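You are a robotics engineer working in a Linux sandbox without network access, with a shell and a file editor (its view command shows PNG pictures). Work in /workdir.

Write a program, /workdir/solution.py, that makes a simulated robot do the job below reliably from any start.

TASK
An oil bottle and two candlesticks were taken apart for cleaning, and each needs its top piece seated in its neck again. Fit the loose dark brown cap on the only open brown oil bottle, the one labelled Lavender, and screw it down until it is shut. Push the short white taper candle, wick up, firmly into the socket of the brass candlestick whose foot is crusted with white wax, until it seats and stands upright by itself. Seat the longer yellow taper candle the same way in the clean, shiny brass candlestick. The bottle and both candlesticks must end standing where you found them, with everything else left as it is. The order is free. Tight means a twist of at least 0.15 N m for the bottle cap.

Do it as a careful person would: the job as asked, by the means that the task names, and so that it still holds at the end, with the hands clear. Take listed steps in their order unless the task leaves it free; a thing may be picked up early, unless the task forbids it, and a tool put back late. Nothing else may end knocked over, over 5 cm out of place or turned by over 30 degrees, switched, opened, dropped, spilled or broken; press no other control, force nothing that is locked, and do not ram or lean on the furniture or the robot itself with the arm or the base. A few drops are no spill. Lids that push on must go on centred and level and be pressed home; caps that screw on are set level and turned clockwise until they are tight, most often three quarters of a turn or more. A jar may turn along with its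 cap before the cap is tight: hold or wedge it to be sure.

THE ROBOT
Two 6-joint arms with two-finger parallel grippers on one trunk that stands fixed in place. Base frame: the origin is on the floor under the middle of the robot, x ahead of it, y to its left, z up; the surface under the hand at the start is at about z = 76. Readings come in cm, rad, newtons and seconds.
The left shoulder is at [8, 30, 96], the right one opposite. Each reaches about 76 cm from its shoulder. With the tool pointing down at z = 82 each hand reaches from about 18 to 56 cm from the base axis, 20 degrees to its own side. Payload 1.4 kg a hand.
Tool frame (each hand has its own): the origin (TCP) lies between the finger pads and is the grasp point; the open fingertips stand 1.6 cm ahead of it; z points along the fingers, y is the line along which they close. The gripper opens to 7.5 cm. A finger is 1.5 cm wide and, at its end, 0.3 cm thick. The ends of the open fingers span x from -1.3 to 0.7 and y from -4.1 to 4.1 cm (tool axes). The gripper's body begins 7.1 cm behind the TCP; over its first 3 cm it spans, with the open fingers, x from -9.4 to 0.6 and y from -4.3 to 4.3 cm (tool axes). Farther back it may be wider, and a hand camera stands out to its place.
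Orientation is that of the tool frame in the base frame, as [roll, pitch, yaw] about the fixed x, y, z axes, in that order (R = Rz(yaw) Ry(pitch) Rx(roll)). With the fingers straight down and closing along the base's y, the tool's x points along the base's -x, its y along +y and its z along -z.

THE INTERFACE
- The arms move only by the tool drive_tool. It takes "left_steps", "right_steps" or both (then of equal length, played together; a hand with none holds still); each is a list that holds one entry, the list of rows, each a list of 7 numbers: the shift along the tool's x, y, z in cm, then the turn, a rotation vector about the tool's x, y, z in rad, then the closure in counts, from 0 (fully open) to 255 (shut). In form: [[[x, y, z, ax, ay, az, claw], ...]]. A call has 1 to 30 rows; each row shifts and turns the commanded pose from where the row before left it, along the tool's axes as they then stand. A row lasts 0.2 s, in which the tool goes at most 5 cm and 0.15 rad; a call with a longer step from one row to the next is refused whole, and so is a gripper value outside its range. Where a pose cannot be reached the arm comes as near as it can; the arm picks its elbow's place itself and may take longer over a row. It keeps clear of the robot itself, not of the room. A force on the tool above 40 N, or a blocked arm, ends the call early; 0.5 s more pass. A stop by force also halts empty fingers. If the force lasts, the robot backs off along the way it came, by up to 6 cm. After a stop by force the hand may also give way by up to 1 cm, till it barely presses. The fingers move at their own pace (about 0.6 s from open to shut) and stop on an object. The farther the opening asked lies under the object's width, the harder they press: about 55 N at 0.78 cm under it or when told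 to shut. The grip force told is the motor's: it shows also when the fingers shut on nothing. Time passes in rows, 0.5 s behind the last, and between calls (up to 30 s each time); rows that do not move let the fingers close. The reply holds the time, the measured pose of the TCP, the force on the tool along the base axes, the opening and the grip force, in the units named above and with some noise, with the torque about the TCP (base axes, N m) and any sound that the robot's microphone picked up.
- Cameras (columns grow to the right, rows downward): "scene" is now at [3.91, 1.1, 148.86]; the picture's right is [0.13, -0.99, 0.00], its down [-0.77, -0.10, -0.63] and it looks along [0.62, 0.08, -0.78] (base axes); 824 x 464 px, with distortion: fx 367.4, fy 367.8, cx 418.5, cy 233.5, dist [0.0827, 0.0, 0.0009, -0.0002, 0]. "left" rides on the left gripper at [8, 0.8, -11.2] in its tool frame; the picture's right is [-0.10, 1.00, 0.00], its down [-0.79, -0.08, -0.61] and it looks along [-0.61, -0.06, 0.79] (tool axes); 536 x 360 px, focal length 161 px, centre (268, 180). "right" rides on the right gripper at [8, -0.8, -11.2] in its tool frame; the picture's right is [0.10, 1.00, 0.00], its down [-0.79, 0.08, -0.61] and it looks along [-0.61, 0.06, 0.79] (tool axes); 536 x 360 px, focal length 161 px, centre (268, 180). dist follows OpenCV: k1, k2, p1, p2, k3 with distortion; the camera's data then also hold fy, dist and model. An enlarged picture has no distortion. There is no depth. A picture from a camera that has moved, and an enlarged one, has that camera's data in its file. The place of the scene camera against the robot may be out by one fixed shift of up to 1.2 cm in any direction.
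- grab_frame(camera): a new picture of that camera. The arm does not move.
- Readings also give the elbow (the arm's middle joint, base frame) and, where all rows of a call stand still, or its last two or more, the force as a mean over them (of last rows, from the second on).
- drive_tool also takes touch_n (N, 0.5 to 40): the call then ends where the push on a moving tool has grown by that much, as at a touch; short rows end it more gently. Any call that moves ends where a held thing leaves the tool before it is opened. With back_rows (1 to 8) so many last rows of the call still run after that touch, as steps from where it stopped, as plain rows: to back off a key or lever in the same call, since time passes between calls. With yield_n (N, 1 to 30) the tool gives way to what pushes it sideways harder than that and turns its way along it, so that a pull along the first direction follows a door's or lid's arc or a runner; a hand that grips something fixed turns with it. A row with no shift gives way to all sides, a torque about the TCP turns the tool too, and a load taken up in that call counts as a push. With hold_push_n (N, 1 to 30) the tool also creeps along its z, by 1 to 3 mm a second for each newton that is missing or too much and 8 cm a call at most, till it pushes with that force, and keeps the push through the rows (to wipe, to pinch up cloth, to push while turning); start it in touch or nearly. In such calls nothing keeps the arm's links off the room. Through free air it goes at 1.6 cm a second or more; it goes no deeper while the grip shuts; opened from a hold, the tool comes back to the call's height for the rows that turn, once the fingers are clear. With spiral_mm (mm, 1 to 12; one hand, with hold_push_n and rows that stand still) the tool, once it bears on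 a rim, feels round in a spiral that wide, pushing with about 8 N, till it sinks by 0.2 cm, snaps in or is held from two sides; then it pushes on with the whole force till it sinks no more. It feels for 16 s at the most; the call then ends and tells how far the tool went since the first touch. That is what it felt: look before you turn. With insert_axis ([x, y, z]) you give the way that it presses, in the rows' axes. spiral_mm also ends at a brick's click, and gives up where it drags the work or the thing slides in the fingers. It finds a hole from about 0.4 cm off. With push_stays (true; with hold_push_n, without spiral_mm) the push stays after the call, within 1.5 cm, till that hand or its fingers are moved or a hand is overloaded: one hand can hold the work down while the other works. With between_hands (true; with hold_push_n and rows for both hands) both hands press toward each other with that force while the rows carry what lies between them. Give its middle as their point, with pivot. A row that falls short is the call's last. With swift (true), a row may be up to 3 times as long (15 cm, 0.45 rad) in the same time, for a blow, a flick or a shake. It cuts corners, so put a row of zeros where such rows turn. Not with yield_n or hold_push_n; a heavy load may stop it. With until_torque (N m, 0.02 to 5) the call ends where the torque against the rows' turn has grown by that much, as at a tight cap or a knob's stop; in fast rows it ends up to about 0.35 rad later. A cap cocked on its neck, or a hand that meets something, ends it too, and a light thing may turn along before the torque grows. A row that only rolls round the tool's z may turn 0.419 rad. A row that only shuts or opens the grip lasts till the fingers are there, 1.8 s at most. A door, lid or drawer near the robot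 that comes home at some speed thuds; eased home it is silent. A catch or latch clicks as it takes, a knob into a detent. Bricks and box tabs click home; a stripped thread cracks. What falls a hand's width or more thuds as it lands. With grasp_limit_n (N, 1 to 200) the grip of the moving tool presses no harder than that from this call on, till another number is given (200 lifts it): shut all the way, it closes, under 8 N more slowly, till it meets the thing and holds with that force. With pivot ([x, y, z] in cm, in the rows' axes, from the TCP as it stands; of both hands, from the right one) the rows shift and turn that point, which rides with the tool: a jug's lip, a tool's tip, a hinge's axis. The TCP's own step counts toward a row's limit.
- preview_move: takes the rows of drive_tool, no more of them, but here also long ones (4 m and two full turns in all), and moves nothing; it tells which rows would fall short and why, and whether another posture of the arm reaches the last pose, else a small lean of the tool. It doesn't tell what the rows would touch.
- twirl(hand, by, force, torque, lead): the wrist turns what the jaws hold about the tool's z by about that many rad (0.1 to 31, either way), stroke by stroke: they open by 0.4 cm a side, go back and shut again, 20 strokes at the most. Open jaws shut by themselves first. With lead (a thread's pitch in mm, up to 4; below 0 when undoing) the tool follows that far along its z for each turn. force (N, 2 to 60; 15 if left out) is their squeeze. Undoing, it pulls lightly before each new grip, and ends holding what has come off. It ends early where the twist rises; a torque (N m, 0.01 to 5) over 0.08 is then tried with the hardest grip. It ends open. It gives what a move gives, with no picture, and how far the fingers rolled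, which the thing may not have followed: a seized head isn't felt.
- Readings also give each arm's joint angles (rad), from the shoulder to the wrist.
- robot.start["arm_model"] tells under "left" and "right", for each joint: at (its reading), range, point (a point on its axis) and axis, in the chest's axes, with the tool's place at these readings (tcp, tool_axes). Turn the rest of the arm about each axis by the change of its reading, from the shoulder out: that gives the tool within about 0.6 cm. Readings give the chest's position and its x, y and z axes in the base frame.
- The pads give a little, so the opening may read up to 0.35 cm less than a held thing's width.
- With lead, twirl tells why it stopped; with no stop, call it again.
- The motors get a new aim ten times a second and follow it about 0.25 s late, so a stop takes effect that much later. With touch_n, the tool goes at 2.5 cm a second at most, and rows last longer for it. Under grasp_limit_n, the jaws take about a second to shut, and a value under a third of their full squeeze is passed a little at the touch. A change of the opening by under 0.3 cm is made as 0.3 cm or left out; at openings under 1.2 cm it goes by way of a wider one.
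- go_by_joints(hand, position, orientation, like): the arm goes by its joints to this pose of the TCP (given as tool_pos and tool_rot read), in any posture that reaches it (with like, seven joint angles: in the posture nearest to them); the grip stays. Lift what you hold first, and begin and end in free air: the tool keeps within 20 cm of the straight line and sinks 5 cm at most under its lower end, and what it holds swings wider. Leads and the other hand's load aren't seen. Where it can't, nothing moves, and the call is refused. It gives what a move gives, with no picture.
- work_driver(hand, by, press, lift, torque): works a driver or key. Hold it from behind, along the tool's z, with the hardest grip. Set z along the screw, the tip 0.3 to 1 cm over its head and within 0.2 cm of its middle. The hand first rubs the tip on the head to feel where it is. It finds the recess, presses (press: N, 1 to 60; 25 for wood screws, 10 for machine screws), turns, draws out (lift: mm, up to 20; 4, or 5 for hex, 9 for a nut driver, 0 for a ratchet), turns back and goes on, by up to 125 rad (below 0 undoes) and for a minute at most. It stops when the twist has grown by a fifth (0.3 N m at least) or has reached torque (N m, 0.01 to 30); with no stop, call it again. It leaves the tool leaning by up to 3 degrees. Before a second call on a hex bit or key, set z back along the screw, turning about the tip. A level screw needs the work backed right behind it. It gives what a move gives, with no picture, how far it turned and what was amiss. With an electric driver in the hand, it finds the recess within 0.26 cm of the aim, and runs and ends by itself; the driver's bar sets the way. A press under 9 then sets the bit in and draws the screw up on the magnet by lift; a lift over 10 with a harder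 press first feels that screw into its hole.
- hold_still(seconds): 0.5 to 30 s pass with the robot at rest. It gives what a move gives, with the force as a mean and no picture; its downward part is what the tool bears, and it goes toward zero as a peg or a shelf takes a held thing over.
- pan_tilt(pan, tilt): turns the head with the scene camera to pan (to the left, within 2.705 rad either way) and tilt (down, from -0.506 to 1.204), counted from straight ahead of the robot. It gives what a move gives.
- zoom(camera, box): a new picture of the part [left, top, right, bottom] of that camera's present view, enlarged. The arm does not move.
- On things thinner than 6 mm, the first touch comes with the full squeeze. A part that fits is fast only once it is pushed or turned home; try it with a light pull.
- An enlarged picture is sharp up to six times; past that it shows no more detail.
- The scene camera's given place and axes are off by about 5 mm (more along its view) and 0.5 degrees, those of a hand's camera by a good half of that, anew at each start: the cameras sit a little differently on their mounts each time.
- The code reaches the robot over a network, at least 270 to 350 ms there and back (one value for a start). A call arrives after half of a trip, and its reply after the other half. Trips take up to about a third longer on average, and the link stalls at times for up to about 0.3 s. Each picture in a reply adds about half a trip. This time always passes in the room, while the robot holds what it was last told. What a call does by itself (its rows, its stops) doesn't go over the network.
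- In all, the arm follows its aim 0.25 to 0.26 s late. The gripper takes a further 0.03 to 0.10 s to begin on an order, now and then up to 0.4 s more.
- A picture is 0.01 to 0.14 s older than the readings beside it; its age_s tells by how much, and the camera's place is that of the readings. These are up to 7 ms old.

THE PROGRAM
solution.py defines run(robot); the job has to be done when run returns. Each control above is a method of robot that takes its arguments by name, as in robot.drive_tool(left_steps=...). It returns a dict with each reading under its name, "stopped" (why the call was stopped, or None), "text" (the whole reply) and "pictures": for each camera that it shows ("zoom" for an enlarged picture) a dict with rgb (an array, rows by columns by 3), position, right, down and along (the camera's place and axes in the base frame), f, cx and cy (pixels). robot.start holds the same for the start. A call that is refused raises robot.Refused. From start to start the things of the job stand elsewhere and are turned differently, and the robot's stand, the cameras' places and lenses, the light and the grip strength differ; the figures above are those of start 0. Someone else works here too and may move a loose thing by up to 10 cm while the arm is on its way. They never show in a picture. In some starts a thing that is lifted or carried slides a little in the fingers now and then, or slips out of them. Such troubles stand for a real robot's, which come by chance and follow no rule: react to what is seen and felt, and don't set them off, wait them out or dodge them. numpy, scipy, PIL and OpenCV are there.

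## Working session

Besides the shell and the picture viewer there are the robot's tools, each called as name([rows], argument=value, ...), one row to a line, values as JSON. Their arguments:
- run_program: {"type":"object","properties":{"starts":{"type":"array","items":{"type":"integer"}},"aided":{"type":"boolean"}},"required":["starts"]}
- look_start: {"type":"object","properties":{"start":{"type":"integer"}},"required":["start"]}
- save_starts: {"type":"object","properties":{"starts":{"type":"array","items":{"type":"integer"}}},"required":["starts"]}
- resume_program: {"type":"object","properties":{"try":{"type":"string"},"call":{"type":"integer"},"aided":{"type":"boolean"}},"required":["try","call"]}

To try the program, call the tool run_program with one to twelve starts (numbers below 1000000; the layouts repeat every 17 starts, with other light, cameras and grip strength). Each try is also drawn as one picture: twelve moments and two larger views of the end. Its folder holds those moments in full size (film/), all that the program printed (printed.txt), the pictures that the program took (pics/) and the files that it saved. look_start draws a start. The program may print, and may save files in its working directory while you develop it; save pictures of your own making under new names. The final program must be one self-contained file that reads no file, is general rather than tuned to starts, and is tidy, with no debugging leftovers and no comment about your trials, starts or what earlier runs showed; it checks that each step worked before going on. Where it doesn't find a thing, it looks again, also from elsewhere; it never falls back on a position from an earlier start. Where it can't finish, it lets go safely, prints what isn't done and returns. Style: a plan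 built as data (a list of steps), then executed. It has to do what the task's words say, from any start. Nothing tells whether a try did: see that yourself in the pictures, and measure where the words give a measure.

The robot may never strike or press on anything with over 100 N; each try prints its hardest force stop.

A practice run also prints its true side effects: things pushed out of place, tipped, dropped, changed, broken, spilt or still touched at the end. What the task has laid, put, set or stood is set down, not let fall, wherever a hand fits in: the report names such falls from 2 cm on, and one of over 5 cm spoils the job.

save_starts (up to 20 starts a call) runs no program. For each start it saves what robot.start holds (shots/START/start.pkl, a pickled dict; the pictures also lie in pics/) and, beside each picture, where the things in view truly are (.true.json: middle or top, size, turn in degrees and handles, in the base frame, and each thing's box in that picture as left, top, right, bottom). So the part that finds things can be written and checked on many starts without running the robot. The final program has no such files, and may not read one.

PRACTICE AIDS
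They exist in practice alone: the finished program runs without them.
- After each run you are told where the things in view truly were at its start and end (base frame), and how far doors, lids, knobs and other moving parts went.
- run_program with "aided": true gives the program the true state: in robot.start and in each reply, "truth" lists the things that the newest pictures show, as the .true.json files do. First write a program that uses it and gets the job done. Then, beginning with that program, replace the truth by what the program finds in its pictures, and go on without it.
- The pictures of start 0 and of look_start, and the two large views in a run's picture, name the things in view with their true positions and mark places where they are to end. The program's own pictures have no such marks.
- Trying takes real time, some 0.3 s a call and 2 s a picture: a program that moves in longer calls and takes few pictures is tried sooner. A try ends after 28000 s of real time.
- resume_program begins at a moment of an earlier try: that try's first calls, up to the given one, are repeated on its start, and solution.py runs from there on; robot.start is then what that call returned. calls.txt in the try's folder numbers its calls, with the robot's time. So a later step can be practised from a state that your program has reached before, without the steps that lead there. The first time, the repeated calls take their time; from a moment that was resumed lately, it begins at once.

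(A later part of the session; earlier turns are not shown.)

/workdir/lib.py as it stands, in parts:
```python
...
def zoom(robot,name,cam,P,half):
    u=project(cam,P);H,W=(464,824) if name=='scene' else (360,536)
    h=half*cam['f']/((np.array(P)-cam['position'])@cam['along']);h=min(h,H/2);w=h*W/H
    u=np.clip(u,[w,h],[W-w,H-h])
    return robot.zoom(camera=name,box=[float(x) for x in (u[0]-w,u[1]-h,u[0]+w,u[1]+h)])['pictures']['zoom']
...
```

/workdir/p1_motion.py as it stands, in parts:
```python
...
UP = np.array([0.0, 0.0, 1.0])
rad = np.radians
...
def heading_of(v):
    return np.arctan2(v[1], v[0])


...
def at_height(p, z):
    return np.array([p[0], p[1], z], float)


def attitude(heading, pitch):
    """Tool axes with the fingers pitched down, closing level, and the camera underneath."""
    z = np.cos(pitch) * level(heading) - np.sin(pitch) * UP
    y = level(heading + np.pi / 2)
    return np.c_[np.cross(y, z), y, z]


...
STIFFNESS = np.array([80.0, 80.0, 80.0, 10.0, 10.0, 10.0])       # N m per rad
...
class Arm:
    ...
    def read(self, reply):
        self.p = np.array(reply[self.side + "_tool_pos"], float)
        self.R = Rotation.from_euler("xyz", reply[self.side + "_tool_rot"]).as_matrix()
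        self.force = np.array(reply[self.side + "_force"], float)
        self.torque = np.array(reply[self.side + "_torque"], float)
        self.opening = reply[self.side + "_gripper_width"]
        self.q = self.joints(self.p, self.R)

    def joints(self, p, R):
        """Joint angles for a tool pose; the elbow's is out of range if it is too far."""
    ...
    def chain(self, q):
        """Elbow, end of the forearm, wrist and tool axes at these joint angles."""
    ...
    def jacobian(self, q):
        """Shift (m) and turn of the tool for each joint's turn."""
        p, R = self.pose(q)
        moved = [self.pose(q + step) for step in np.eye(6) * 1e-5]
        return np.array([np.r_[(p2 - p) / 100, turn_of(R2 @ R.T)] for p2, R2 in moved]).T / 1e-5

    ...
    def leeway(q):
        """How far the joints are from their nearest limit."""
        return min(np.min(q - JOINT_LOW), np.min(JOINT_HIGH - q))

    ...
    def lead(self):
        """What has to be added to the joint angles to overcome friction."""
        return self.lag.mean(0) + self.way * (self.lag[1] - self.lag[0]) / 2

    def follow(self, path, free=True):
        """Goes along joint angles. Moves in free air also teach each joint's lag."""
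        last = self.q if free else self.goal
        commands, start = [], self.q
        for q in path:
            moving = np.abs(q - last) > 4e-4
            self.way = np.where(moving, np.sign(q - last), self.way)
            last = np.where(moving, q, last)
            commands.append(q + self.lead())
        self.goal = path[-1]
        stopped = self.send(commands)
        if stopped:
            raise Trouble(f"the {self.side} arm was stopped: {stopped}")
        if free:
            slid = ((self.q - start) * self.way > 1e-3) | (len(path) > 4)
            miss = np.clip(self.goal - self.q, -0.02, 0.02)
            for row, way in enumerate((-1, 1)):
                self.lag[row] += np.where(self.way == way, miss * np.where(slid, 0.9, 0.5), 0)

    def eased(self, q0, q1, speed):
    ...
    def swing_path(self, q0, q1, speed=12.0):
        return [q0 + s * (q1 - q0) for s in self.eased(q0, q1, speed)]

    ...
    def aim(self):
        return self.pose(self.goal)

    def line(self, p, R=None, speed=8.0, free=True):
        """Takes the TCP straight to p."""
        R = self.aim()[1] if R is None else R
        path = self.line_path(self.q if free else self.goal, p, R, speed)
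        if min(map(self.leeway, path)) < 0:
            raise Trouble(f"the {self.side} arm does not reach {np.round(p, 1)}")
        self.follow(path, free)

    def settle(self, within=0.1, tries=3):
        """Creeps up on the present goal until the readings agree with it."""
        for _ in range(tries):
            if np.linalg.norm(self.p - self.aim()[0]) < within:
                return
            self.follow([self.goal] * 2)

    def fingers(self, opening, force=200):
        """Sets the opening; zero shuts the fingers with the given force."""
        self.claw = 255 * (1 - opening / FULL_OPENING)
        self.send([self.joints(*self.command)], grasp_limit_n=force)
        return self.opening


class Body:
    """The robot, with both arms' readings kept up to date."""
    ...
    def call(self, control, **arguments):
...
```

```bash
cd /workdir && cat runs/016_start2/printed.txt | cut -c1-200 | head -42
```

```text
[38.18, 15.83, 94.92] [-3.136, 0.0, 2.702] [0.415, 0.485, 0.0, 1.34, 1.314, 1.566, -0.024]
hold cmd [0. 0. 0. 0. 0. 0.] ik [ 0.7 -1.2  2.9 -1.  -0.8  0.2] jr [0. 0. 0. 0. 0. 0.] p [ 0.1 -0.3  0.1]
hold cmd [0. 0. 0. 0. 0. 0.] ik [ 1.  -1.   2.7 -0.9 -0.8  0.4] jr [0. 0. 0. 0. 0. 0.] p [ 0.1 -0.4  0.1]
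hold cmd [0. 0. 0. 0. 0. 0.] ik [ 1.  -1.   2.7 -0.9 -0.8  0.4] jr [0. 0. 0. 0. 0. 0.] p [ 0.1 -0.4  0.1]
hold cmd [0. 0. 0. 0. 0. 0.] ik [ 1.1 -0.5  1.8 -0.6 -0.8  0.5] jr [0. 2. 0. 0. 0. 0.] p [ 0.2 -0.5  0.1]
j3 cmd [-0. -0.  0.  2.  0. -0.] ik [ 1.1 -0.5  1.8 -0.6 -0.8  0.5] jr [ 2.  2. -1.  0.  0.  0.] p [ 0.2 -0.5  0.1]
j3 cmd [0. 0. 0. 4. 0. 0.] ik [ 1.2 -0.9  1.6 -0.  -0.8  0.6] jr [2. 0. 0. 0. 0. 0.] p [ 0.1 -0.5  0.3]
j3 cmd [ 0. -0.  0.  6.  0.  0.] ik [ 0.5 -2.3  5.  -1.9 -0.8 -0.1] jr [0. 0. 2. 0. 0. 0.] p [-0.1 -0.1  0. ]
j3 cmd [-0. -0.  0.  8.  0. -0.] ik [ 0.3 -0.4  2.5  0.6 -0.8 -0.3] jr [0. 0. 2. 0. 0. 0.] p [-0.1  0.   0. ]
j3 cmd [-0.  0.  0. 10.  0. -0.] ik [ 1.  -0.8  8.7  1.9  0.4 -3.6] jr [ 2.  0.  7.  2.  0. -2.] p [-1.7  0.8 -1.1]
j3 cmd [ 0.  0.  0. 12.  0.  0.] ik [ 1.3 -1.   9.   1.8  0.4 -3.3] jr [ 2.  0.  7.  2.  0. -2.] p [-1.8  0.7 -1.1]
j3 cmd [ 0.  0. -0. 14.  0. -0.] ik [ 2.1 -0.6  9.6  7.7  0.5 -0.5] jr [ 2.  0.  7.  9.  0. -2.] p [-3.4  1.  -1.1]
j3 cmd [ 0.  0.  0. 16.  0.  0.] ik [ 2.1 -0.6  9.2  8.1  0.5 -0.5] jr [ 2.  0.  7.  9.  0. -2.] p [-3.4  1.  -1. ]
j3 cmd [ 0.  0. -0. 14.  0. -0.] ik [ 2.  -0.2  9.   7.9  0.5 -0.6] jr [ 2.  0.  7.  9.  0. -2.] p [-3.3  1.  -1.1]
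j3 cmd [ 0.  0.  0. 12.  0.  0.] ik [ 1.7 -1.1  8.8  7.   0.5 -0.9] jr [ 2.  0.  6.  9.  0. -2.] p [-3.   1.  -0.8]
j3 cmd [-0.  0.  0. 10.  0. -0.] ik [ 1.9 -0.9  8.6  7.1  0.5 -0.7] jr [ 2.  0.  6.  9.  0. -2.] p [-3.   0.9 -0.8]
j3 cmd [-0. -0.  0.  8.  0. -0.] ik [ 2.9 -1.1  3.1  9.7  1.4 -1.7] jr [ 2.  0.  0. 11.  1. -2.] p [-2.4  0.5  0.5]
j3 cmd [ 0. -0.  0.  6.  0.  0.] ik [ 2.  -1.   3.4  9.3 -0.6 -2.6] jr [ 2.  0.  0. 11.  0. -2.] p [-2.4  0.5  0.4]
j3 cmd [0. 0. 0. 4. 0. 0.] ik [ 2.  -1.   3.4  9.3 -0.6 -2.6] jr [ 2.  0.  0. 11.  0. -2.] p [-2.4  0.5  0.4]
j3 cmd [-0. -0.  0.  2.  0. -0.] ik [ 1.9 -0.2  0.9  4.   0.3 -2.7] jr [ 2.  0.  0.  4.  1. -2.] p [-0.6 -0.1  0.4]
j3 cmd [ 0.  0. -0.  0.  0.  0.] ik [ 2.2 -0.4  1.3  3.9  0.3 -2.4] jr [ 2.  0. -1.  4.  0. -2.] p [-0.7 -0.2  0.4]
j3 cmd [ 0.  0.  0. -2.  0.  0.] ik [ 2.2 -0.4  1.3  3.9  0.3 -2.4] jr [ 2.  0. -1.  4.  0. -2.] p [-0.7 -0.2  0.4]
j3 cmd [ 0.  0.  0. -4.  0.  0.] ik [ 2.2  0.9 -0.3  4.1  0.3 -2.4] jr [ 2.  2. -1.  4.  0. -2.] p [-0.4 -0.3  0.3]
j1 cmd [ 0.  5. -0.  0.  0. -0.] ik [ 2.1 -0.1  8.   1.8 -0.6 -2.5] jr [ 2.  2.  6.  2.  0. -2.] p [-1.8  0.2 -1.2]
j1 cmd [ 0. 10.  0. -0.  0.  0.] ik [ 2.1  0.8  6.6  2.3 -0.6 -2.5] jr [ 2.  2.  6.  2.  0. -2.] p [-1.6  0.1 -1.2]
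j1 cmd [ 0. 15.  0.  0.  0.  0.] ik [ 1.8  4.2  7.2  0.4 -0.6 -2.8] jr [ 2.  5.  6.  0.  0. -2.] p [-1.3  0.1 -2.5]
j1 cmd [ 0. 20.  0. -0.  0. -0.] ik [-0.5 11.1  8.8 -3.2 -1.4 -3.1] jr [-1. 12.  6. -2.  0. -2.] p [-0.7  0.6 -5.3]
j1 cmd [ 0. 25.  0.  0.  0.  0.] ik [ 2.9 12.6  8.6 -2.4  0.6 -1.7] jr [ 2. 14.  7. -3.  0. -2.] p [-1.2 -0.2 -5.7]
j1 cmd [ 0. 30.  0. -0.  0.  0.] ik [ 3.  20.3 11.7 -1.2 -1.  -3.6] jr [ 4. 23.  9.  0.  0. -2.] p [-2.4  0.1 -8.8]
j1 cmd [ 0. 35.  0. -0.  0.  0.] ik [ 3.3 22.3 12.2 -3.7 -0.1 -2.3] jr [ 4. 25.  9. -3.  0. -2.] p [-2.  -0.1 -9.7]
j1 cmd [ 0. 40.  0. -0.  0.  0.] ik [ 1.2 27.1 11.7 -6.  -2.  -3.4] jr [ 2. 30.  9. -5.  0. -2.] p [ -1.3   0.1 -11.3]
j1 cmd [ 0. 35.  0. -0.  0.  0.] ik [ 2.3 29.2 12.6 -8.1  0.1 -4.2] jr [ 4. 32.  9. -5.  1. -2.] p [ -1.1   0.  -12.3]
j1 cmd [ 0. 30.  0. -0.  0.  0.] ik [ 3.7 29.9  5.6 -1.8  0.  -2.9] jr [ 4. 32.  2. -2.  0. -2.] p [ -1.1  -0.6 -10.8]
j1 cmd [ 0. 25.  0.  0.  0.  0.] ik [ 3.4 29.7  5.8 -2.7 -0.  -2.2] jr [ 4. 32.  2. -2.  0. -2.] p [ -0.9  -0.6 -10.8]
j1 cmd [ 0. 20.  0. -0.  0. -0.] ik [ 4.7 29.7  4.6 -1.5 -0.  -0.9] jr [ 6. 30.  2. -2.  1.  0.] p [ -1.1  -1.1 -10.5]
j1 cmd [ 0. 15.  0.  0.  0.  0.] ik [ 5.3 30.4  0.3  2.  -0.1 -0.3] jr [ 6. 32. -1.  2.  1.  0.] p [-1.  -1.4 -9.7]
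j1 cmd [ 0. 10.  0. -0.  0.  0.] ik [ 3.6 24.6  3.8 -4.6 -1.3  0. ] jr [ 4. 26.  0. -3.  0.  0.] p [-0.1 -1.4 -8.8]
j1 cmd [ 0.  5. -0.  0.  0. -0.] ik [ 3.5 25.5 -2.2  5.4 -1.1 -1.1] jr [ 4. 28. -5.  5.  0.  0.] p [-0.9 -0.9 -7.4]
j1 cmd [ 0.  0. -0.  0.  0.  0.] ik [ 1.9 11.3  0.5 -2.  -2.6 -2.7] jr [ 2. 12. -1. -2.  0.  0.] p [ 0.5 -1.1 -3.6]
j1 cmd [ 0. -5.  0. -0.  0. -0.] ik [ 2.2 12.9 -1.6  2.4 -1.5 -2.4] jr [ 2. 12. -1.  0.  0.  0.] p [ 0.  -0.8 -3.5]
j1 cmd [  0. -10.   0.  -0.   0.   0.] ik [ 4.7 10.4 -1.8  3.1  0.4 -1.9] jr [ 4. 11. -3.  2.  1.  0.] p [-0.3 -1.3 -2.6]
                                                                                                                                                                                                        
```

```bash
cd /workdir
cat > t.py <<'EOF'
import pickle,numpy as np
from p1_motion import *
np.set_printoptions(precision=2,suppress=True,linewidth=190)
class R: start=pickle.load(open('/workdir/shots/0/start.pkl','rb'))
B=Body(R);L,H=B.left,B.right
EOF
python3 - <<'EOF'
from t import *
for P in ([36,12],[38,14],[40,14],[38,16],[38,18],[36,16],[34,16]):
  for z in (87.5,):
    best=[]
    for h in range(20,100,10):
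        q=H.joints(np.r_[P,z],attitude(rad(h),rad(3)));best.append('%d:%.2f'%(h,H.leeway(q)))
    h0=heading_of(np.r_[P,0]-L.base)
    c=[L.leeway(L.joints(np.r_[P,z+7+dz],attitude(h0+r,rad(90)))) for dz in (0,4) for r in (-1.7,0,1.7)]
    print(P,z,best,np.degrees(h0).round(),np.array(c))
q=H.joints(np.r_[38,16,87.5],attitude(rad(60),rad(3)));print(q,H.chain(q)[:3])
EOF
```

```text
[36, 12] 87.5 ['20:0.30', '30:0.23', '40:0.18', '50:0.16', '60:0.16', '70:0.18', '80:0.23', '90:0.31'] -31.0 [0.31 0.24 0.31 0.16 0.08 0.16]
[38, 14] 87.5 ['20:0.37', '30:0.30', '40:0.26', '50:0.24', '60:0.24', '70:0.26', '80:0.31', '90:0.39'] -27.0 [0.3  0.22 0.3  0.15 0.06 0.15]
[40, 14] 87.5 ['20:0.39', '30:0.33', '40:0.29', '50:0.27', '60:0.27', '70:0.31', '80:0.36', '90:0.44'] -25.0 [0.28 0.18 0.28 0.12 0.01 0.12]
[38, 16] 87.5 ['20:0.43', '30:0.36', '40:0.31', '50:0.28', '60:0.28', '70:0.31', '80:0.35', '90:0.42'] -24.0 [0.31 0.24 0.31 0.16 0.08 0.16]
[38, 18] 87.5 ['20:0.48', '30:0.41', '40:0.36', '50:0.33', '60:0.33', '70:0.35', '80:0.39', '90:0.46'] -21.0 [0.32 0.26 0.32 0.16 0.09 0.16]
[36, 16] 87.5 ['20:0.41', '30:0.33', '40:0.28', '50:0.25', '60:0.25', '70:0.27', '80:0.31', '90:0.38'] -25.0 [0.33 0.27 0.33 0.18 0.12 0.18]
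[34, 16] 87.5 ['20:0.40', '30:0.32', '40:0.26', '50:0.23', '60:0.22', '70:0.23', '80:0.27', '90:0.34'] -27.0 [0.35 0.3  0.35 0.19 0.14 0.19]
[ 0.93  0.76  2.12 -1.25  1.45 -0.01] (array([ 18.06, -13.89, 115.2 ]), array([25.38, -4.1 , 93.12]), array([29.81,  1.81, 92.73]))
```

```bash
cd /workdir && python3 - <<'EOF'
import re
s=open('p1_motion.py').read()
s=s.replace("""            slid = ((self.q - start) * self.way > 1e-3) | (len(path) > 4)
            miss = np.clip(self.goal - self.q, -0.02, 0.02)
            for row, way in enumerate((-1, 1)):
                self.lag[row] += np.where(self.way == way, miss * np.where(slid, 0.9, 0.5), 0)
""","""            miss = np.clip(self.goal - self.q, -0.02, 0.02)
            for row, way in enumerate((-1, 1)):
                self.lag[row] += np.where(self.way == way, 0.4 * miss, 0)
""").replace("commands, start = [], self.q","commands = []")
open('p1_motion.py','w').write(s)
EOF
cat > aid.py <<'EOF'
import pickle
np.set_printoptions(precision=2,suppress=True,linewidth=190)
CAPN,BOTN,WHN,YEN,WAXN,BRAN='bottle cap','lavender oil bottle','white taper candle','yellow taper candle','waxy candlestick','brass candlestick'
def truth(o):
    T={}
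    for t in o.get('truth',[]):
        if 'centre' in t and (t['name']!=CAPN or t['centre'][0]<72):T[t['name']]=t
    return T
def extra(o): return [l for l in o['text'].split('\n') if not l.startswith(('left','right','chest','head','time'))]
def tr(B,names):
    T=truth(B.reply);return ' '.join('%s%s y%d t%d'%(n[:3],T[n]['centre'],T[n]['yaw'],T[n]['tilt']) for n in names if n in T)
def ctr(B,n):
    T=truth(B.reply)
    if n not in T:T=truth(B.call('grab_frame',camera='scene'))
    return np.array(T[n]['centre'])
def project(cam,P):
    q=(np.asarray(P,float)-cam['position'])@np.c_[cam['right'],cam['down'],cam['along']];u=q[...,:2]/q[...,2:]
    if 'dist' in cam:u=u*(1+cam['dist'][0]*(u**2).sum(-1,keepdims=True))
    return u*cam['f']+[cam['cx'],cam['cy']]
def handcam(A):
    s=A.sign
    return dict(position=A.p+A.R@[8,.8*s,-11.2],right=A.R@[-.097*s,.9953,0],down=A.R@[-.787,-.0765*s,-.612],along=A.R@[-.609,-.0595*s,.791],f=161.1,cx=268,cy=180)
def azoom(B,name,P,half):
    cam=B.robot.start['pictures']['scene'] if name=='scene' else handcam(getattr(B,name))
    if name=='scene' and hasattr(B,'sc'):cam=B.sc
    u=project(cam,P);H,W=(464,824) if name=='scene' else (360,536)
    h=half*cam['f']/((np.array(P)-cam['position'])@cam['along']);h=min(h,H/2);w=h*W/H
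    u=np.clip(u,[w,h],[W-w,H-h])
    return B.robot.zoom(camera=name,box=[float(x) for x in (u[0]-w,u[1]-h,u[0]+w,u[1]+h)])['pictures']['zoom']
def swing(A,p,R,speed=14):
    q=A.joints(np.array(p,float),R);assert A.leeway(q)>0,q
    A.follow(A.swing_path(A.q,q,speed))
def wrench(A):
    tau=STIFFNESS*(A.joints(*A.command)-A.lead()-A.q)
    return np.linalg.solve(A.jacobian(A.q).T,tau)
EOF
cat > e.py <<'EOF'
def run(robot):
    B=Body(robot);C,H=B.left,B.right;N=[BOTN,CAPN]
    def rep(t):print(t,'C',C.p,C.opening,'H',H.p,H.opening,tr(B,N),extra(B.reply) or '')
    b=ctr(B,BOTN);h=heading_of(b-C.base)
    pit=max(p for p in range(30,66,5) if C.leeway(C.joints(at_height(b,92),attitude(h,rad(p))))>.2)
    G=attitude(h,rad(pit));C.line(C.p+[0,0,5]);g=at_height(b,83.3);print(pit,np.degrees(h))
    C.fingers(5.5);swing(C,g-5*G[:,2]+2*UP,G);azoom(B,'left',b,7);b=ctr(B,BOTN);g=at_height(b,83.3)
    C.line(g-3*G[:,2]);azoom(B,'left',b,6);C.line(g,speed=4);C.settle();rep('at neck');C.fingers(0,40);rep('grip');azoom(B,'left',b,6)
    C.line(g+[0,0,3],speed=5);rep('lift')
    P=np.array([35,16,88.]);HG=attitude(rad(60),rad(3));top=P+.5*HG[:,2]+[0,0,5.8]
    swing(C,top,attitude(rad(-25),rad(pit)),10);C.settle();rep('offer')
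    H.line(H.p+[-4,0,8]);swing(H,P-8*HG[:,2]+[0,0,2],HG);rep('pre')
    azoom(B,'right',P+[0,0,3],8);azoom(B,'scene',P+[0,0,3],8)
    P=ctr(B,BOTN)-[0,0,2.5]-.5*HG[:,2]
    H.line(P-4*HG[:,2]);azoom(B,'right',P+[0,0,3],7);H.line(P,speed=4);H.settle();rep('around');H.fingers(0,200);rep('held')
    C.fingers(4.5);rep('let go');C.line(C.p-6*C.R[:,2],speed=6);rep('away')
    azoom(B,'right',P+[0,0,4],6);azoom(B,'scene',P+[0,0,4],6)
    C.line(C.p+[-3,8,0]);hq=H.goal
    swing(H,[36,-4,99],attitude(rad(45),rad(3)),10);rep('aside')
    c=ctr(B,CAPN);h=heading_of(c-C.base);G=attitude(h,rad(76));g=at_height(c,78.2)
    swing(C,g-7*G[:,2],G);azoom(B,'left',c,5);c=ctr(B,CAPN);g=at_height(c,78.2)
    C.fingers(5.);C.line(g-3.5*G[:,2]);azoom(B,'left',c,3);C.line(g,speed=4);C.settle();rep('at cap');C.fingers(0,25);rep('cap');azoom(B,'left',c,3)
    C.line(g+[0,0,4]);G=attitude(rad(-30),rad(76));swing(C,[33,24,100],G);rep('cap up')
    H.follow(H.swing_path(H.q,hq,10));H.settle();rep('back')
    for dz in (3,1.2,.5):
        C.line(C.p+ctr(B,BOTN)+[0,0,5.1+dz]-ctr(B,CAPN),speed=5);C.settle();rep('over')
        if dz>1:
            for cam in ('left','right','scene'):azoom(B,cam,C.p-[0,0,3],4.5)
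    z0=H.p[2]
    for k in range(8):
        C.line(C.aim()[0]-[0,0,.3],speed=2,free=False);rep('down')
        if H.p[2]<z0-.25:break
    print(' '*2000)
EOF
cat p1_motion.py aid.py e.py > solution.py; python3 - <<'EOF'
from t import *
print(H.leeway(H.joints(np.array([36,-4,99.]),attitude(rad(45),rad(3)))),H.leeway(H.joints(np.array([31,9,90.]),attitude(rad(60),rad(3)))),H.leeway(H.joints(np.array([33,12.5,88.]),attitude(rad(60),rad(3)))),L.leeway(L.joints(np.array([49,8,85.]),attitude(rad(-27),rad(76)))))
EOF
```

```text
0.3191862956078082 0.1157751904226425 0.13754985322936397 0.6101095142563644
```

run_program(starts=[2,3,7], aided=true)

```text
start 2: the program ran to its end; ended at 97 s after 63 calls; force stops 0; side effects: lavender oil was pushed out of place; lavender oil is still touched; lavender oil/cap is still touched; picture: runs/017_start2/film.png
truly, at the start (base frame, cm): lavender oil bottle middle [51.3, 5.2, 80.0], turned 54.0 degrees; white taper candle middle [45.7, 30.0, 77.0], turned -90.0 degrees; waxy candlestick socket top [61.0, 22.0, 89.6], turned -89.0 degrees; yellow taper candle middle [43.5, -21.0, 77.0], turned -90.0 degrees; brass candlestick socket top [61.0, -13.0, 89.6], turned -97.0 degrees; bottle cap middle [44.0, 13.0, 77.1], turned -90.0 degrees; waxy candlestick middle [61.0, 22.0, 83.9], turned -90.0 degrees; brass candlestick middle [61.0, -13.0, 83.9], turned -90.0 degrees; trust card middle [67.0, -37.6, 76.9], its own corners [[59.8, -32.9, 76.8], [60.0, -42.5, 76.8], [74.2, -42.3, 76.9], [74.0, -32.6, 76.9]], 100% lying open; shelter card middle [66.4, 46.1, 76.2], its own corners [[59.0, 50.5, 76.1], [59.6, 40.8, 76.1], [73.8, 41.7, 76.1], [73.2, 51.4, 76.1]], 100% lying open; purple stone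 middle [67.5, 46.0, 77.0], turned 145.0 degrees; marbled listen card middle [67.5, -51.5, 76.1], its own corners [[59.9, -47.4, 76.0], [60.9, -57.1, 76.0], [75.1, -55.6, 76.0], [74.1, -45.9, 76.0]], 100% lying open; marbled begin card middle [66.4, 0.9, 76.1], its own corners [[60.5, 7.1, 76.0], [58.4, -2.4, 76.0], [72.3, -5.4, 76.0], [74.3, 4.1, 76.1]], 100% lying open; renewal card middle [66.9, 59.9, 76.2], its own corners [[60.2, 65.3, 76.1], [59.5, 55.6, 76.1], [73.6, 54.5, 76.1], [74.4, 64.2, 76.1]], 100% lying open; pink stone middle [68.0, 60.0, 77.0], turned -74.0 degrees; marbled breathe card middle [69.4, 2.3, 76.0], its own corners [[61.7, 6.1, 76.0], [63.1, -3.5, 76.0], [77.1, -1.5, 76.0], [75.7, 8.1, 76.0]], 100% lying open
truly, at the end (base frame, cm): lavender oil bottle middle [34.0, 17.0, 89.5], turned 59.0 degrees; white taper candle middle [45.7, 30.0, 77.0], turned -90.0 degrees; waxy candlestick socket top [61.0, 22.0, 89.6], turned -89.0 degrees; yellow taper candle middle [43.5, -21.0, 77.0], turned -90.0 degrees; brass candlestick socket top [61.0, -13.0, 89.6], turned -97.0 degrees; bottle cap middle [34.0, 17.1, 94.6], turned -95.0 degrees; waxy candlestick middle [61.0, 22.0, 83.9], turned -90.0 degrees; marbled begin card middle [66.4, 0.9, 76.1], its own corners [[60.5, 7.1, 76.0], [58.4, -2.4, 76.0], [72.3, -5.4, 76.0], [74.3, 4.1, 76.1]], 100% lying open; marbled breathe card middle [69.4, 2.3, 76.0], its own corners [[61.7, 6.1, 76.0], [63.1, -3.5, 76.0], [77.1, -1.5, 76.0], [75.7, 8.1, 76.0]], 100% lying open; brass candlestick middle [61.0, -13.0, 83.9], turned -90.0 degrees
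, 17.1, 95.4] y-94 t2 
down C [33.86 17.23 96.14] 2.62 H [34.74 16.03 87.41] 3.26 lav[34.1, 17.0, 89.8] y59 t5 bot[34.0, 17.1, 95.1] y-94 t2 
down C [33.9  17.22 95.91] 2.62 H [34.74 16.02 87.35] 3.26 lav[34.1, 17.0, 89.8] y59 t5 bot[34.0, 17.1, 94.9] y-94 t2 
down C [33.91 17.23 95.8 ] 2.62 H [34.73 15.99 87.18] 3.26 lav[34.1, 17.0, 89.7] y59 t5 bot[34.0, 17.1, 94.8] y-95 t2 
down C [33.92 17.2  95.65] 2.62 H [34.74 15.93 87.02] 3.26 lav[34.0, 17.0, 89.5] y59 t5 bot[34.0, 17.1, 94.6] y-95 t2

start 3: the program ran to its end; ended at 103 s after 65 calls; force stops 0; side effects: lavender oil was pushed out of place; lavender oil is still touched; lavender oil/cap is still touched; picture: runs/017_start3/film.png
truly, at the start (base frame, cm): lavender oil bottle middle [46.9, 9.0, 80.0], turned 117.0 degrees; white taper candle middle [40.7, 30.0, 77.0], turned -90.0 degrees; waxy candlestick socket top [56.0, 22.0, 89.6], turned -89.0 degrees; yellow taper candle middle [38.5, -21.0, 77.0], turned -90.0 degrees; brass candlestick socket top [56.0, -13.0, 89.6], turned -97.0 degrees; waxy candlestick middle [56.0, 22.0, 83.9], turned -90.0 degrees; bottle cap middle [39.0, 13.0, 77.1], turned -90.0 degrees; brass candlestick middle [56.0, -13.0, 83.9], turned -90.0 degrees; trust card middle [62.0, -37.6, 76.9], its own corners [[54.8, -32.9, 76.8], [55.0, -42.5, 76.8], [69.2, -42.3, 76.9], [69.0, -32.6, 76.9]], 100% lying open; shelter card middle [61.4, 46.1, 76.2], its own corners [[54.0, 50.5, 76.1], [54.6, 40.8, 76.1], [68.8, 41.7, 76.1], [68.2, 51.4, 76.1]], 100% lying open; purple stone middle [62.5, 46.0, 77.0], turned 145.0 degrees; marbled listen card middle [62.5, -51.5, 76.1], its own corners [[54.9, -47.4, 76.0], [55.9, -57.1, 76.0], [70.1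, -55.6, 76.0], [69.1, -45.9, 76.0]], 100% lying open; lighter trigger middle [75.4, -33.4, 76.9], slid to -0.0 (shut 0.0, open 0.9); marbled begin card middle [61.4, 0.9, 76.1], its own corners [[55.5, 7.1, 76.0], [53.4, -2.4, 76.0], [67.3, -5.4, 76.0], [69.3, 4.1, 76.1]], 100% lying open; candle lighter middle [75.7, -36.2, 76.9], turned -90.0 degrees; renewal card middle [61.9, 59.9, 76.2], its own corners [[55.2, 65.3, 76.1], [54.5, 55.6, 76.1], [68.6, 54.5, 76.1], [69.4, 64.2, 76.1]], 100% lying open
truly, at the end (base frame, cm): lavender oil bottle middle [35.2, 16.5, 89.4], turned 119.0 degrees; white taper candle middle [40.7, 30.0, 77.0], turned -90.0 degrees; waxy candlestick socket top [56.0, 22.0, 89.6], turned -89.0 degrees; brass candlestick socket top [56.0, -13.0, 89.6], turned -97.0 degrees; bottle cap middle [35.3, 16.5, 94.7], turned -99.0 degrees; waxy candlestick middle [56.0, 22.0, 83.9], turned -90.0 degrees; marbled begin card middle [61.4, 0.9, 76.1], its own corners [[55.5, 7.1, 76.0], [53.4, -2.4, 76.0], [67.3, -5.4, 76.0], [69.3, 4.1, 76.1]], 100% lying open; marbled breathe card middle [64.4, 2.3, 76.0], its own corners [[56.7, 6.1, 76.0], [58.1, -3.5, 76.0], [72.1, -1.5, 76.0], [70.7, 8.1, 76.0]], 100% lying open; brass candlestick middle [56.0, -13.0, 83.9], turned -90.0 degrees; hive card middle [74.6, 13.1, 76.8], its own corners [[66.4, 15.7, 77.1], [69.2, 6.5, 76.3], [82.8, 10.6, 76.4], [80.0, 19.8, 77.1]], 100% lying open; rain card middle [61.5, 45.9, 76.1], its own corners [[54.1, 50.3, 76.1], [54.7, 40.6, 76.1], [68.9, 41.6, 76.1], [68.2, 51.3, 76.1]], 100% lying open; shelter card middle [61.4, 46.1, 76.2], its own corners [[54.0, 50.5, 76.1], [54.6, 40.8, 76.1], [68.8, 41.7, 76.1], [68.2, 51.4, 76.1]], 100% lying open; purple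 stone middle [62.5, 46.0, 77.0], turned 145.0 degrees; summit card middle [75.9, 12.3, 76.6], its own corners [[69.9, 18.5, 77.2], [72.3, 4.5, 76.1], [81.9, 6.2, 76.1], [79.4, 20.2, 77.1]], 100% lying open; morning card middle [77.0, 10.1, 76.1], its own corners [[69.1, 13.6, 76.0], [70.9, 4.0, 76.1], [84.8, 6.6, 76.0], [83.1, 16.1, 76.0]], 100% lying open; jasper chip middle [76.6, 24.7, 76.3], turned -70.0 degrees
truly, parts that move: lighter trigger slides from 0 (shut) to 9 (open) mm: -0 at the start, -0 to -0 on the way, -0 at the end
, 16.6, 95.8] y-99 t6 
over C [35.47 16.3  96.26] 2.58 H [35.07 16.   87.15] 3.3 lav[35.3, 16.5, 89.8] y119 t2 bot[35.3, 16.6, 95.5] y-99 t6 
down C [35.53 16.24 95.85] 2.58 H [35.07 16.   87.16] 3.3 lav[35.3, 16.5, 89.8] y119 t2 bot[35.3, 16.5, 95.1] y-99 t6 
down C [35.53 16.27 95.62] 2.58 H [35.03 15.97 87.02] 3.3 lav[35.3, 16.5, 89.7] y119 t2 bot[35.3, 16.5, 94.9] y-99 t6 
down C [35.51 16.24 95.4 ] 2.58 H [35.04 15.93 86.83] 3.3 lav[35.2, 16.5, 89.4] y119 t3 bot[35.3, 16.6, 94.7] y-99 t6

start 7: the program ran to its end; ended at 102 s after 66 calls; force stops 0; side effects: lavender oil was pushed out of place; lavender oil is still touched; lavender oil/cap is still touched; picture: runs/017_start7/film.png
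truly, at the start (base frame, cm): lavender oil bottle middle [60.1, 8.3, 80.0], turned -8.0 degrees; white taper candle middle [50.7, 30.0, 77.0], turned -90.0 degrees; waxy candlestick socket top [66.0, 22.0, 89.6], turned -89.0 degrees; yellow taper candle middle [48.5, -21.0, 77.0], turned -90.0 degrees; brass candlestick socket top [66.0, -13.0, 89.6], turned -97.0 degrees; bottle cap middle [49.0, 13.0, 77.1], turned -90.0 degrees; waxy candlestick middle [66.0, 22.0, 83.9], turned -90.0 degrees; brass candlestick middle [66.0, -13.0, 83.9], turned -90.0 degrees; trust card middle [72.0, -37.6, 76.9], its own corners [[64.8, -32.9, 76.8], [65.0, -42.5, 76.8], [79.2, -42.3, 76.9], [79.0, -32.6, 76.9]], 100% lying open; shelter card middle [71.4, 46.1, 76.2], its own corners [[64.0, 50.5, 76.1], [64.6, 40.8, 76.1], [78.8, 41.7, 76.1], [78.2, 51.4, 76.1]], 100% lying open; purple stone middle [72.5, 46.0, 77.0], turned 145.0 degrees; marbled listen card middle [72.5, -51.5, 76.1], its own corners [[64.9, -47.4, 76.0], [65.9, -57.1, 76.0], [80.1, -55.6, 76.0], [79.1, -45.9, 76.0]], 100% lying open; marbled begin card middle [71.4, 0.9, 76.1], its own corners [[65.5, 7.1, 76.0], [63.4, -2.4, 76.0], [77.3, -5.4, 76.0], [79.3, 4.1, 76.1]], 100% lying open
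truly, at the end (base frame, cm): lavender oil bottle middle [35.6, 16.3, 89.8], turned -14.0 degrees; white taper candle middle [50.7, 30.0, 77.0], turned -90.0 degrees; waxy candlestick socket top [66.0, 22.0, 89.6], turned -89.0 degrees; yellow taper candle middle [48.5, -21.0, 77.0], turned -90.0 degrees; brass candlestick socket top [66.0, -13.0, 89.6], turned -97.0 degrees; bottle cap middle [35.7, 16.3, 94.9], turned -99.0 degrees; waxy candlestick middle [66.0, 22.0, 83.9], turned -90.0 degrees; marbled begin card middle [71.4, 0.9, 76.1], its own corners [[65.5, 7.1, 76.0], [63.4, -2.4, 76.0], [77.3, -5.4, 76.0], [79.3, 4.1, 76.1]], 100% lying open; brass candlestick middle [66.0, -13.0, 83.9], turned -90.0 degrees; marbled breathe card middle [74.4, 2.3, 76.0], its own corners [[66.7, 6.1, 76.0], [68.1, -3.5, 76.0], [82.1, -1.5, 76.0], [80.7, 8.1, 76.0]], 100% lying open
, 16.3, 96.4] y-99 t0 
over C [35.68 16.11 96.66] 2.6 H [34.53 16.42 87.51] 3.24 lav[35.7, 16.3, 90.1] y-14 t2 bot[35.6, 16.3, 95.5] y-99 t0 
down C [35.72 16.15 96.31] 2.6 H [34.52 16.43 87.52] 3.24 lav[35.7, 16.3, 90.1] y-14 t2 bot[35.7, 16.3, 95.2] y-99 t0 
down C [35.78 16.13 96.24] 2.6 H [34.52 16.42 87.48] 3.24 lav[35.7, 16.3, 90.1] y-14 t2 bot[35.7, 16.3, 95.2] y-99 t0 
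down C [35.78 16.17 96.01] 2.6 H [34.5  16.35 87.25] 3.24 lav[35.6, 16.3, 89.8] y-14 t1 bot[35.7, 16.3, 94.9] y-99 t0
```

```bash
cd /workdir && for s in 2 3 7; do cat runs/017_start$s/printed.txt | cut -c1-200 | grep -v '^ *$'; done
```

```text
65 -28.6990019838501
at neck C [51.32  5.34 83.23] 5.5 H [ 39.42 -30.24  88.47] 7.5 lav[51.3, 5.2, 80.0] y54 t0 bot[44.0, 13.0, 77.1] y-90 t0 
grip C [51.58  5.13 83.65] 1.79 H [ 39.42 -30.24  88.47] 7.5 lav[51.2, 5.1, 80.1] y48 t3 bot[44.0, 13.0, 77.1] y-90 t0 
lift C [51.17  5.22 86.01] 1.79 H [ 39.42 -30.23  88.47] 7.5 lav[50.7, 5.3, 82.1] y48 t3 bot[44.0, 13.0, 77.1] y-90 t0 
offer C [35.19 16.4  93.84] 1.78 H [ 39.42 -30.23  88.47] 7.5 lav[34.8, 16.6, 90.0] y52 t3 bot[44.0, 13.0, 77.1] y-90 t0 
pre C [35.27 16.41 93.95] 1.78 H [30.66  9.1  89.88] 7.5 lav[34.9, 16.5, 90.0] y52 t3 bot[44.0, 13.0, 77.1] y-90 t0 
around C [35.3  16.4  93.99] 1.78 H [34.65 16.05 87.56] 7.5 lav[34.9, 16.5, 90.1] y52 t3 bot[44.0, 13.0, 77.1] y-90 t0 
held C [34.92 16.59 93.87] 1.79 H [34.99 15.85 87.35] 3.33 lav[34.6, 16.7, 90.0] y53 t4 bot[44.0, 13.0, 77.1] y-90 t0 
let go C [34.93 16.61 93.88] 4.5 H [34.75 15.97 87.23] 3.31 lav[34.4, 16.9, 89.9] y54 t4 bot[44.0, 13.0, 77.1] y-90 t0 
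away C [32.8  17.74 99.67] 4.5 H [34.74 15.97 87.22] 3.31 lav[34.3, 16.9, 89.9] y54 t4 bot[44.0, 13.0, 77.1] y-90 t0 
aside C [29.87 25.92 99.79] 4.5 H [35.89 -3.96 98.8 ] 3.3 lav[35.5, -3.3, 101.6] y40 t5 bot[44.0, 13.0, 77.1] y-90 t0 
at cap C [43.86 13.04 78.11] 4.99 H [35.9  -4.06 98.76] 3.3 lav[35.5, -3.3, 101.6] y40 t5 bot[44.0, 13.0, 77.1] y-90 t0 
cap C [43.86 12.98 78.19] 2.62 H [35.9  -4.06 98.75] 3.3 lav[35.5, -3.3, 101.6] y40 t5 bot[43.9, 12.7, 77.1] y-89 t1 
cap up C [ 33.11  23.95 100.16] 2.62 H [35.89 -4.07 98.75] 3.3 lav[35.5, -3.3, 101.6] y40 t5 bot[33.2, 23.9, 99.1] y-94 t2 
back C [ 33.09  23.97 100.15] 2.62 H [34.69 16.02 87.42] 3.26 lav[34.0, 17.0, 89.9] y59 t5 bot[33.2, 23.9, 99.1] y-94 t2 
over C [34.04 17.07 99.03] 2.62 H [34.71 16.03 87.42] 3.26 lav[34.0, 17.0, 89.9] y59 t5 bot[34.1, 16.8, 98.0] y-95 t1 
over C [33.92 17.27 97.23] 2.62 H [34.73 16.03 87.42] 3.26 lav[34.0, 17.0, 89.9] y59 t5 bot[34.0, 17.0, 96.2] y-94 t1 
over C [33.91 17.23 96.45] 2.62 H [34.74 16.03 87.41] 3.26 lav[34.1, 17.0, 89.8] y59 t5 bot[34.0, 17.1, 95.4] y-94 t2 
down C [33.86 17.23 96.14] 2.62 H [34.74 16.03 87.41] 3.26 lav[34.1, 17.0, 89.8] y59 t5 bot[34.0, 17.1, 95.1] y-94 t2 
down C [33.9  17.22 95.91] 2.62 H [34.74 16.02 87.35] 3.26 lav[34.1, 17.0, 89.8] y59 t5 bot[34.0, 17.1, 94.9] y-94 t2 
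down C [33.91 17.23 95.8 ] 2.62 H [34.73 15.99 87.18] 3.26 lav[34.1, 17.0, 89.7] y59 t5 bot[34.0, 17.1, 94.8] y-95 t2 
down C [33.92 17.2  95.65] 2.62 H [34.74 15.93 87.02] 3.26 lav[34.0, 17.0, 89.5] y59 t5 bot[34.0, 17.1, 94.6] y-95 t2 
65 -27.178114914402556
at neck C [46.86  9.07 83.27] 5.49 H [ 39.71 -30.29  88.46] 7.5 lav[46.9, 9.0, 80.0] y117 t0 bot[39.0, 13.0, 77.1] y-90 t0 
grip C [47.76  8.66 84.27] 1.83 H [ 39.71 -30.29  88.46] 7.5 lav[48.1, 8.7, 80.0] y117 t1 bot[39.0, 13.0, 77.1] y-90 t0 
lift C [46.8   9.16 86.12] 1.83 H [ 39.71 -30.29  88.46] 7.5 lav[46.9, 9.2, 81.7] y118 t3 bot[39.0, 13.0, 77.1] y-90 t0 
offer C [35.19 16.44 93.79] 1.83 H [ 39.71 -30.28  88.46] 7.5 lav[35.3, 16.4, 89.6] y120 t3 bot[39.0, 13.0, 77.1] y-90 t0 
pre C [35.19 16.48 93.8 ] 1.83 H [30.9   8.92 89.91] 7.5 lav[35.3, 16.4, 89.6] y120 t3 bot[39.0, 13.0, 77.1] y-90 t0 
around C [35.19 16.49 93.82] 1.83 H [35.01 15.95 87.04] 7.5 lav[35.3, 16.4, 89.6] y120 t3 bot[39.0, 13.0, 77.1] y-90 t0 
held C [35.3  16.44 93.84] 1.83 H [34.94 15.99 87.02] 3.36 lav[35.5, 16.3, 89.6] y120 t2 bot[39.0, 13.0, 77.1] y-90 t0 
let go C [35.29 16.44 93.85] 4.53 H [34.93 15.99 87.02] 3.3 lav[35.4, 16.4, 89.7] y119 t1 bot[39.0, 13.0, 77.1] y-90 t0 
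away C [33.01 17.53 99.32] 4.53 H [34.91 15.98 87.02] 3.3 lav[35.4, 16.4, 89.7] y119 t1 bot[39.0, 13.0, 77.1] y-90 t0 
aside C [30.06 25.62 99.44] 4.53 H [35.77 -4.05 98.57] 3.3 lav[35.9, -3.4, 101.7] y104 t2 bot[39.0, 13.0, 77.1] y-90 t0 
at cap C [39.01 13.07 78.21] 5.01 H [35.68 -4.07 98.4 ] 3.3 lav[35.9, -3.4, 101.5] y104 t2 bot[39.0, 13.0, 77.1] y-90 t0 
cap C [39.06 13.04 78.18] 2.61 H [35.71 -4.11 98.4 ] 3.3 lav[35.9, -3.4, 101.5] y104 t2 bot[39.1, 13.3, 77.1] y-90 t0 
cap up C [ 33.26  24.02 100.34] 2.58 H [35.71 -4.12 98.4 ] 3.3 lav[35.9, -3.5, 101.5] y104 t2 bot[33.0, 24.1, 99.6] y-100 t7 
back C [ 33.26  24.07 100.36] 2.58 H [35.03 15.93 87.01] 3.3 lav[35.2, 16.5, 89.6] y119 t2 bot[33.0, 24.1, 99.7] y-99 t7 
over C [35.46 16.48 98.31] 2.58 H [35.05 15.95 87.06] 3.3 lav[35.2, 16.5, 89.7] y119 t2 bot[35.2, 16.7, 97.6] y-99 t6 
over C [35.48 16.35 96.59] 2.58 H [35.07 16.   87.12] 3.3 lav[35.3, 16.5, 89.8] y119 t2 bot[35.3, 16.6, 95.8] y-99 t6 
over C [35.47 16.3  96.26] 2.58 H [35.07 16.   87.15] 3.3 lav[35.3, 16.5, 89.8] y119 t2 bot[35.3, 16.6, 95.5] y-99 t6 
down C [35.53 16.24 95.85] 2.58 H [35.07 16.   87.16] 3.3 lav[35.3, 16.5, 89.8] y119 t2 bot[35.3, 16.5, 95.1] y-99 t6 
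down C [35.53 16.27 95.62] 2.58 H [35.03 15.97 87.02] 3.3 lav[35.3, 16.5, 89.7] y119 t2 bot[35.3, 16.5, 94.9] y-99 t6 
down C [35.51 16.24 95.4 ] 2.58 H [35.04 15.93 86.83] 3.3 lav[35.2, 16.5, 89.4] y119 t3 bot[35.3, 16.6, 94.7] y-99 t6 
55 -21.856168099351315
at neck C [60.16  8.4  83.3 ] 5.5 H [ 39.9  -30.28  88.43] 7.5 lav[60.1, 8.3, 80.0] y-8 t0 bot[49.0, 13.0, 77.1] y-90 t0 
grip C [60.47  8.19 83.79] 1.8 H [ 39.9  -30.28  88.43] 7.5 lav[60.1, 8.6, 80.0] y-10 t1 bot[49.0, 13.0, 77.1] y-90 t0 
lift C [59.72  8.36 85.79] 1.8 H [ 39.9  -30.28  88.43] 7.5 lav[59.3, 9.0, 82.0] y-10 t3 bot[49.0, 13.0, 77.1] y-90 t0 
offer C [35.16 16.48 93.67] 1.8 H [ 39.9  -30.28  88.43] 7.5 lav[34.7, 16.9, 90.0] y-13 t2 bot[49.0, 13.0, 77.1] y-90 t0 
pre C [35.18 16.47 93.71] 1.8 H [30.81  9.06 89.98] 7.5 lav[34.7, 16.9, 90.0] y-13 t2 bot[49.0, 13.0, 77.1] y-90 t0 
around C [35.18 16.45 93.75] 1.8 H [34.49 16.47 87.53] 7.5 lav[34.7, 16.9, 90.0] y-13 t2 bot[49.0, 13.0, 77.1] y-90 t0 
held C [35.59 16.24 93.95] 1.8 H [34.19 16.69 87.63] 3.24 lav[35.2, 16.6, 90.3] y-13 t2 bot[49.0, 13.0, 77.1] y-90 t0 
let go C [35.61 16.2  93.97] 4.5 H [34.26 16.6  87.51] 3.24 lav[35.3, 16.5, 90.1] y-13 t1 bot[49.0, 13.0, 77.1] y-90 t0 
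away C [32.35 17.62 98.92] 4.5 H [34.28 16.6  87.52] 3.24 lav[35.4, 16.5, 90.2] y-13 t1 bot[49.0, 13.0, 77.1] y-90 t0 
aside C [29.43 25.58 99.29] 4.5 H [35.83 -4.01 98.38] 3.24 lav[36.9, -3.8, 101.2] y-29 t1 bot[49.0, 13.0, 77.1] y-90 t0 
at cap C [48.95 12.96 78.2 ] 5.0 H [35.82 -4.05 98.34] 3.24 lav[36.9, -3.8, 101.2] y-29 t1 bot[49.0, 13.0, 77.1] y-90 t0 
cap C [49.23 12.88 78.26] 2.6 H [35.82 -4.06 98.33] 3.24 lav[36.9, -3.9, 101.2] y-29 t1 bot[49.2, 13.2, 77.1] y-90 t0 
cap up C [ 33.06  23.92 100.01] 2.6 H [35.8  -4.08 98.3 ] 3.24 lav[36.9, -3.9, 101.2] y-29 t1 bot[32.9, 24.0, 98.9] y-99 t0 
back C [32.92 23.96 99.93] 2.6 H [34.44 16.38 87.38] 3.24 lav[35.6, 16.3, 90.0] y-14 t2 bot[32.8, 24.0, 98.9] y-99 t0 
over C [35.74 16.24 99.18] 2.6 H [34.48 16.37 87.41] 3.24 lav[35.6, 16.3, 90.0] y-14 t2 bot[35.7, 16.4, 98.1] y-99 t0 
over C [35.69 16.13 97.47] 2.6 H [34.51 16.41 87.47] 3.24 lav[35.6, 16.3, 90.1] y-14 t2 bot[35.6, 16.3, 96.4] y-99 t0 
over C [35.68 16.11 96.66] 2.6 H [34.53 16.42 87.51] 3.24 lav[35.7, 16.3, 90.1] y-14 t2 bot[35.6, 16.3, 95.5] y-99 t0 
down C [35.72 16.15 96.31] 2.6 H [34.52 16.43 87.52] 3.24 lav[35.7, 16.3, 90.1] y-14 t2 bot[35.7, 16.3, 95.2] y-99 t0 
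down C [35.78 16.13 96.24] 2.6 H [34.52 16.42 87.48] 3.24 lav[35.7, 16.3, 90.1] y-14 t2 bot[35.7, 16.3, 95.2] y-99 t0 
down C [35.78 16.17 96.01] 2.6 H [34.5  16.35 87.25] 3.24 lav[35.6, 16.3, 89.8] y-14 t1 bot[35.7, 16.3, 94.9] y-99 t0 
```

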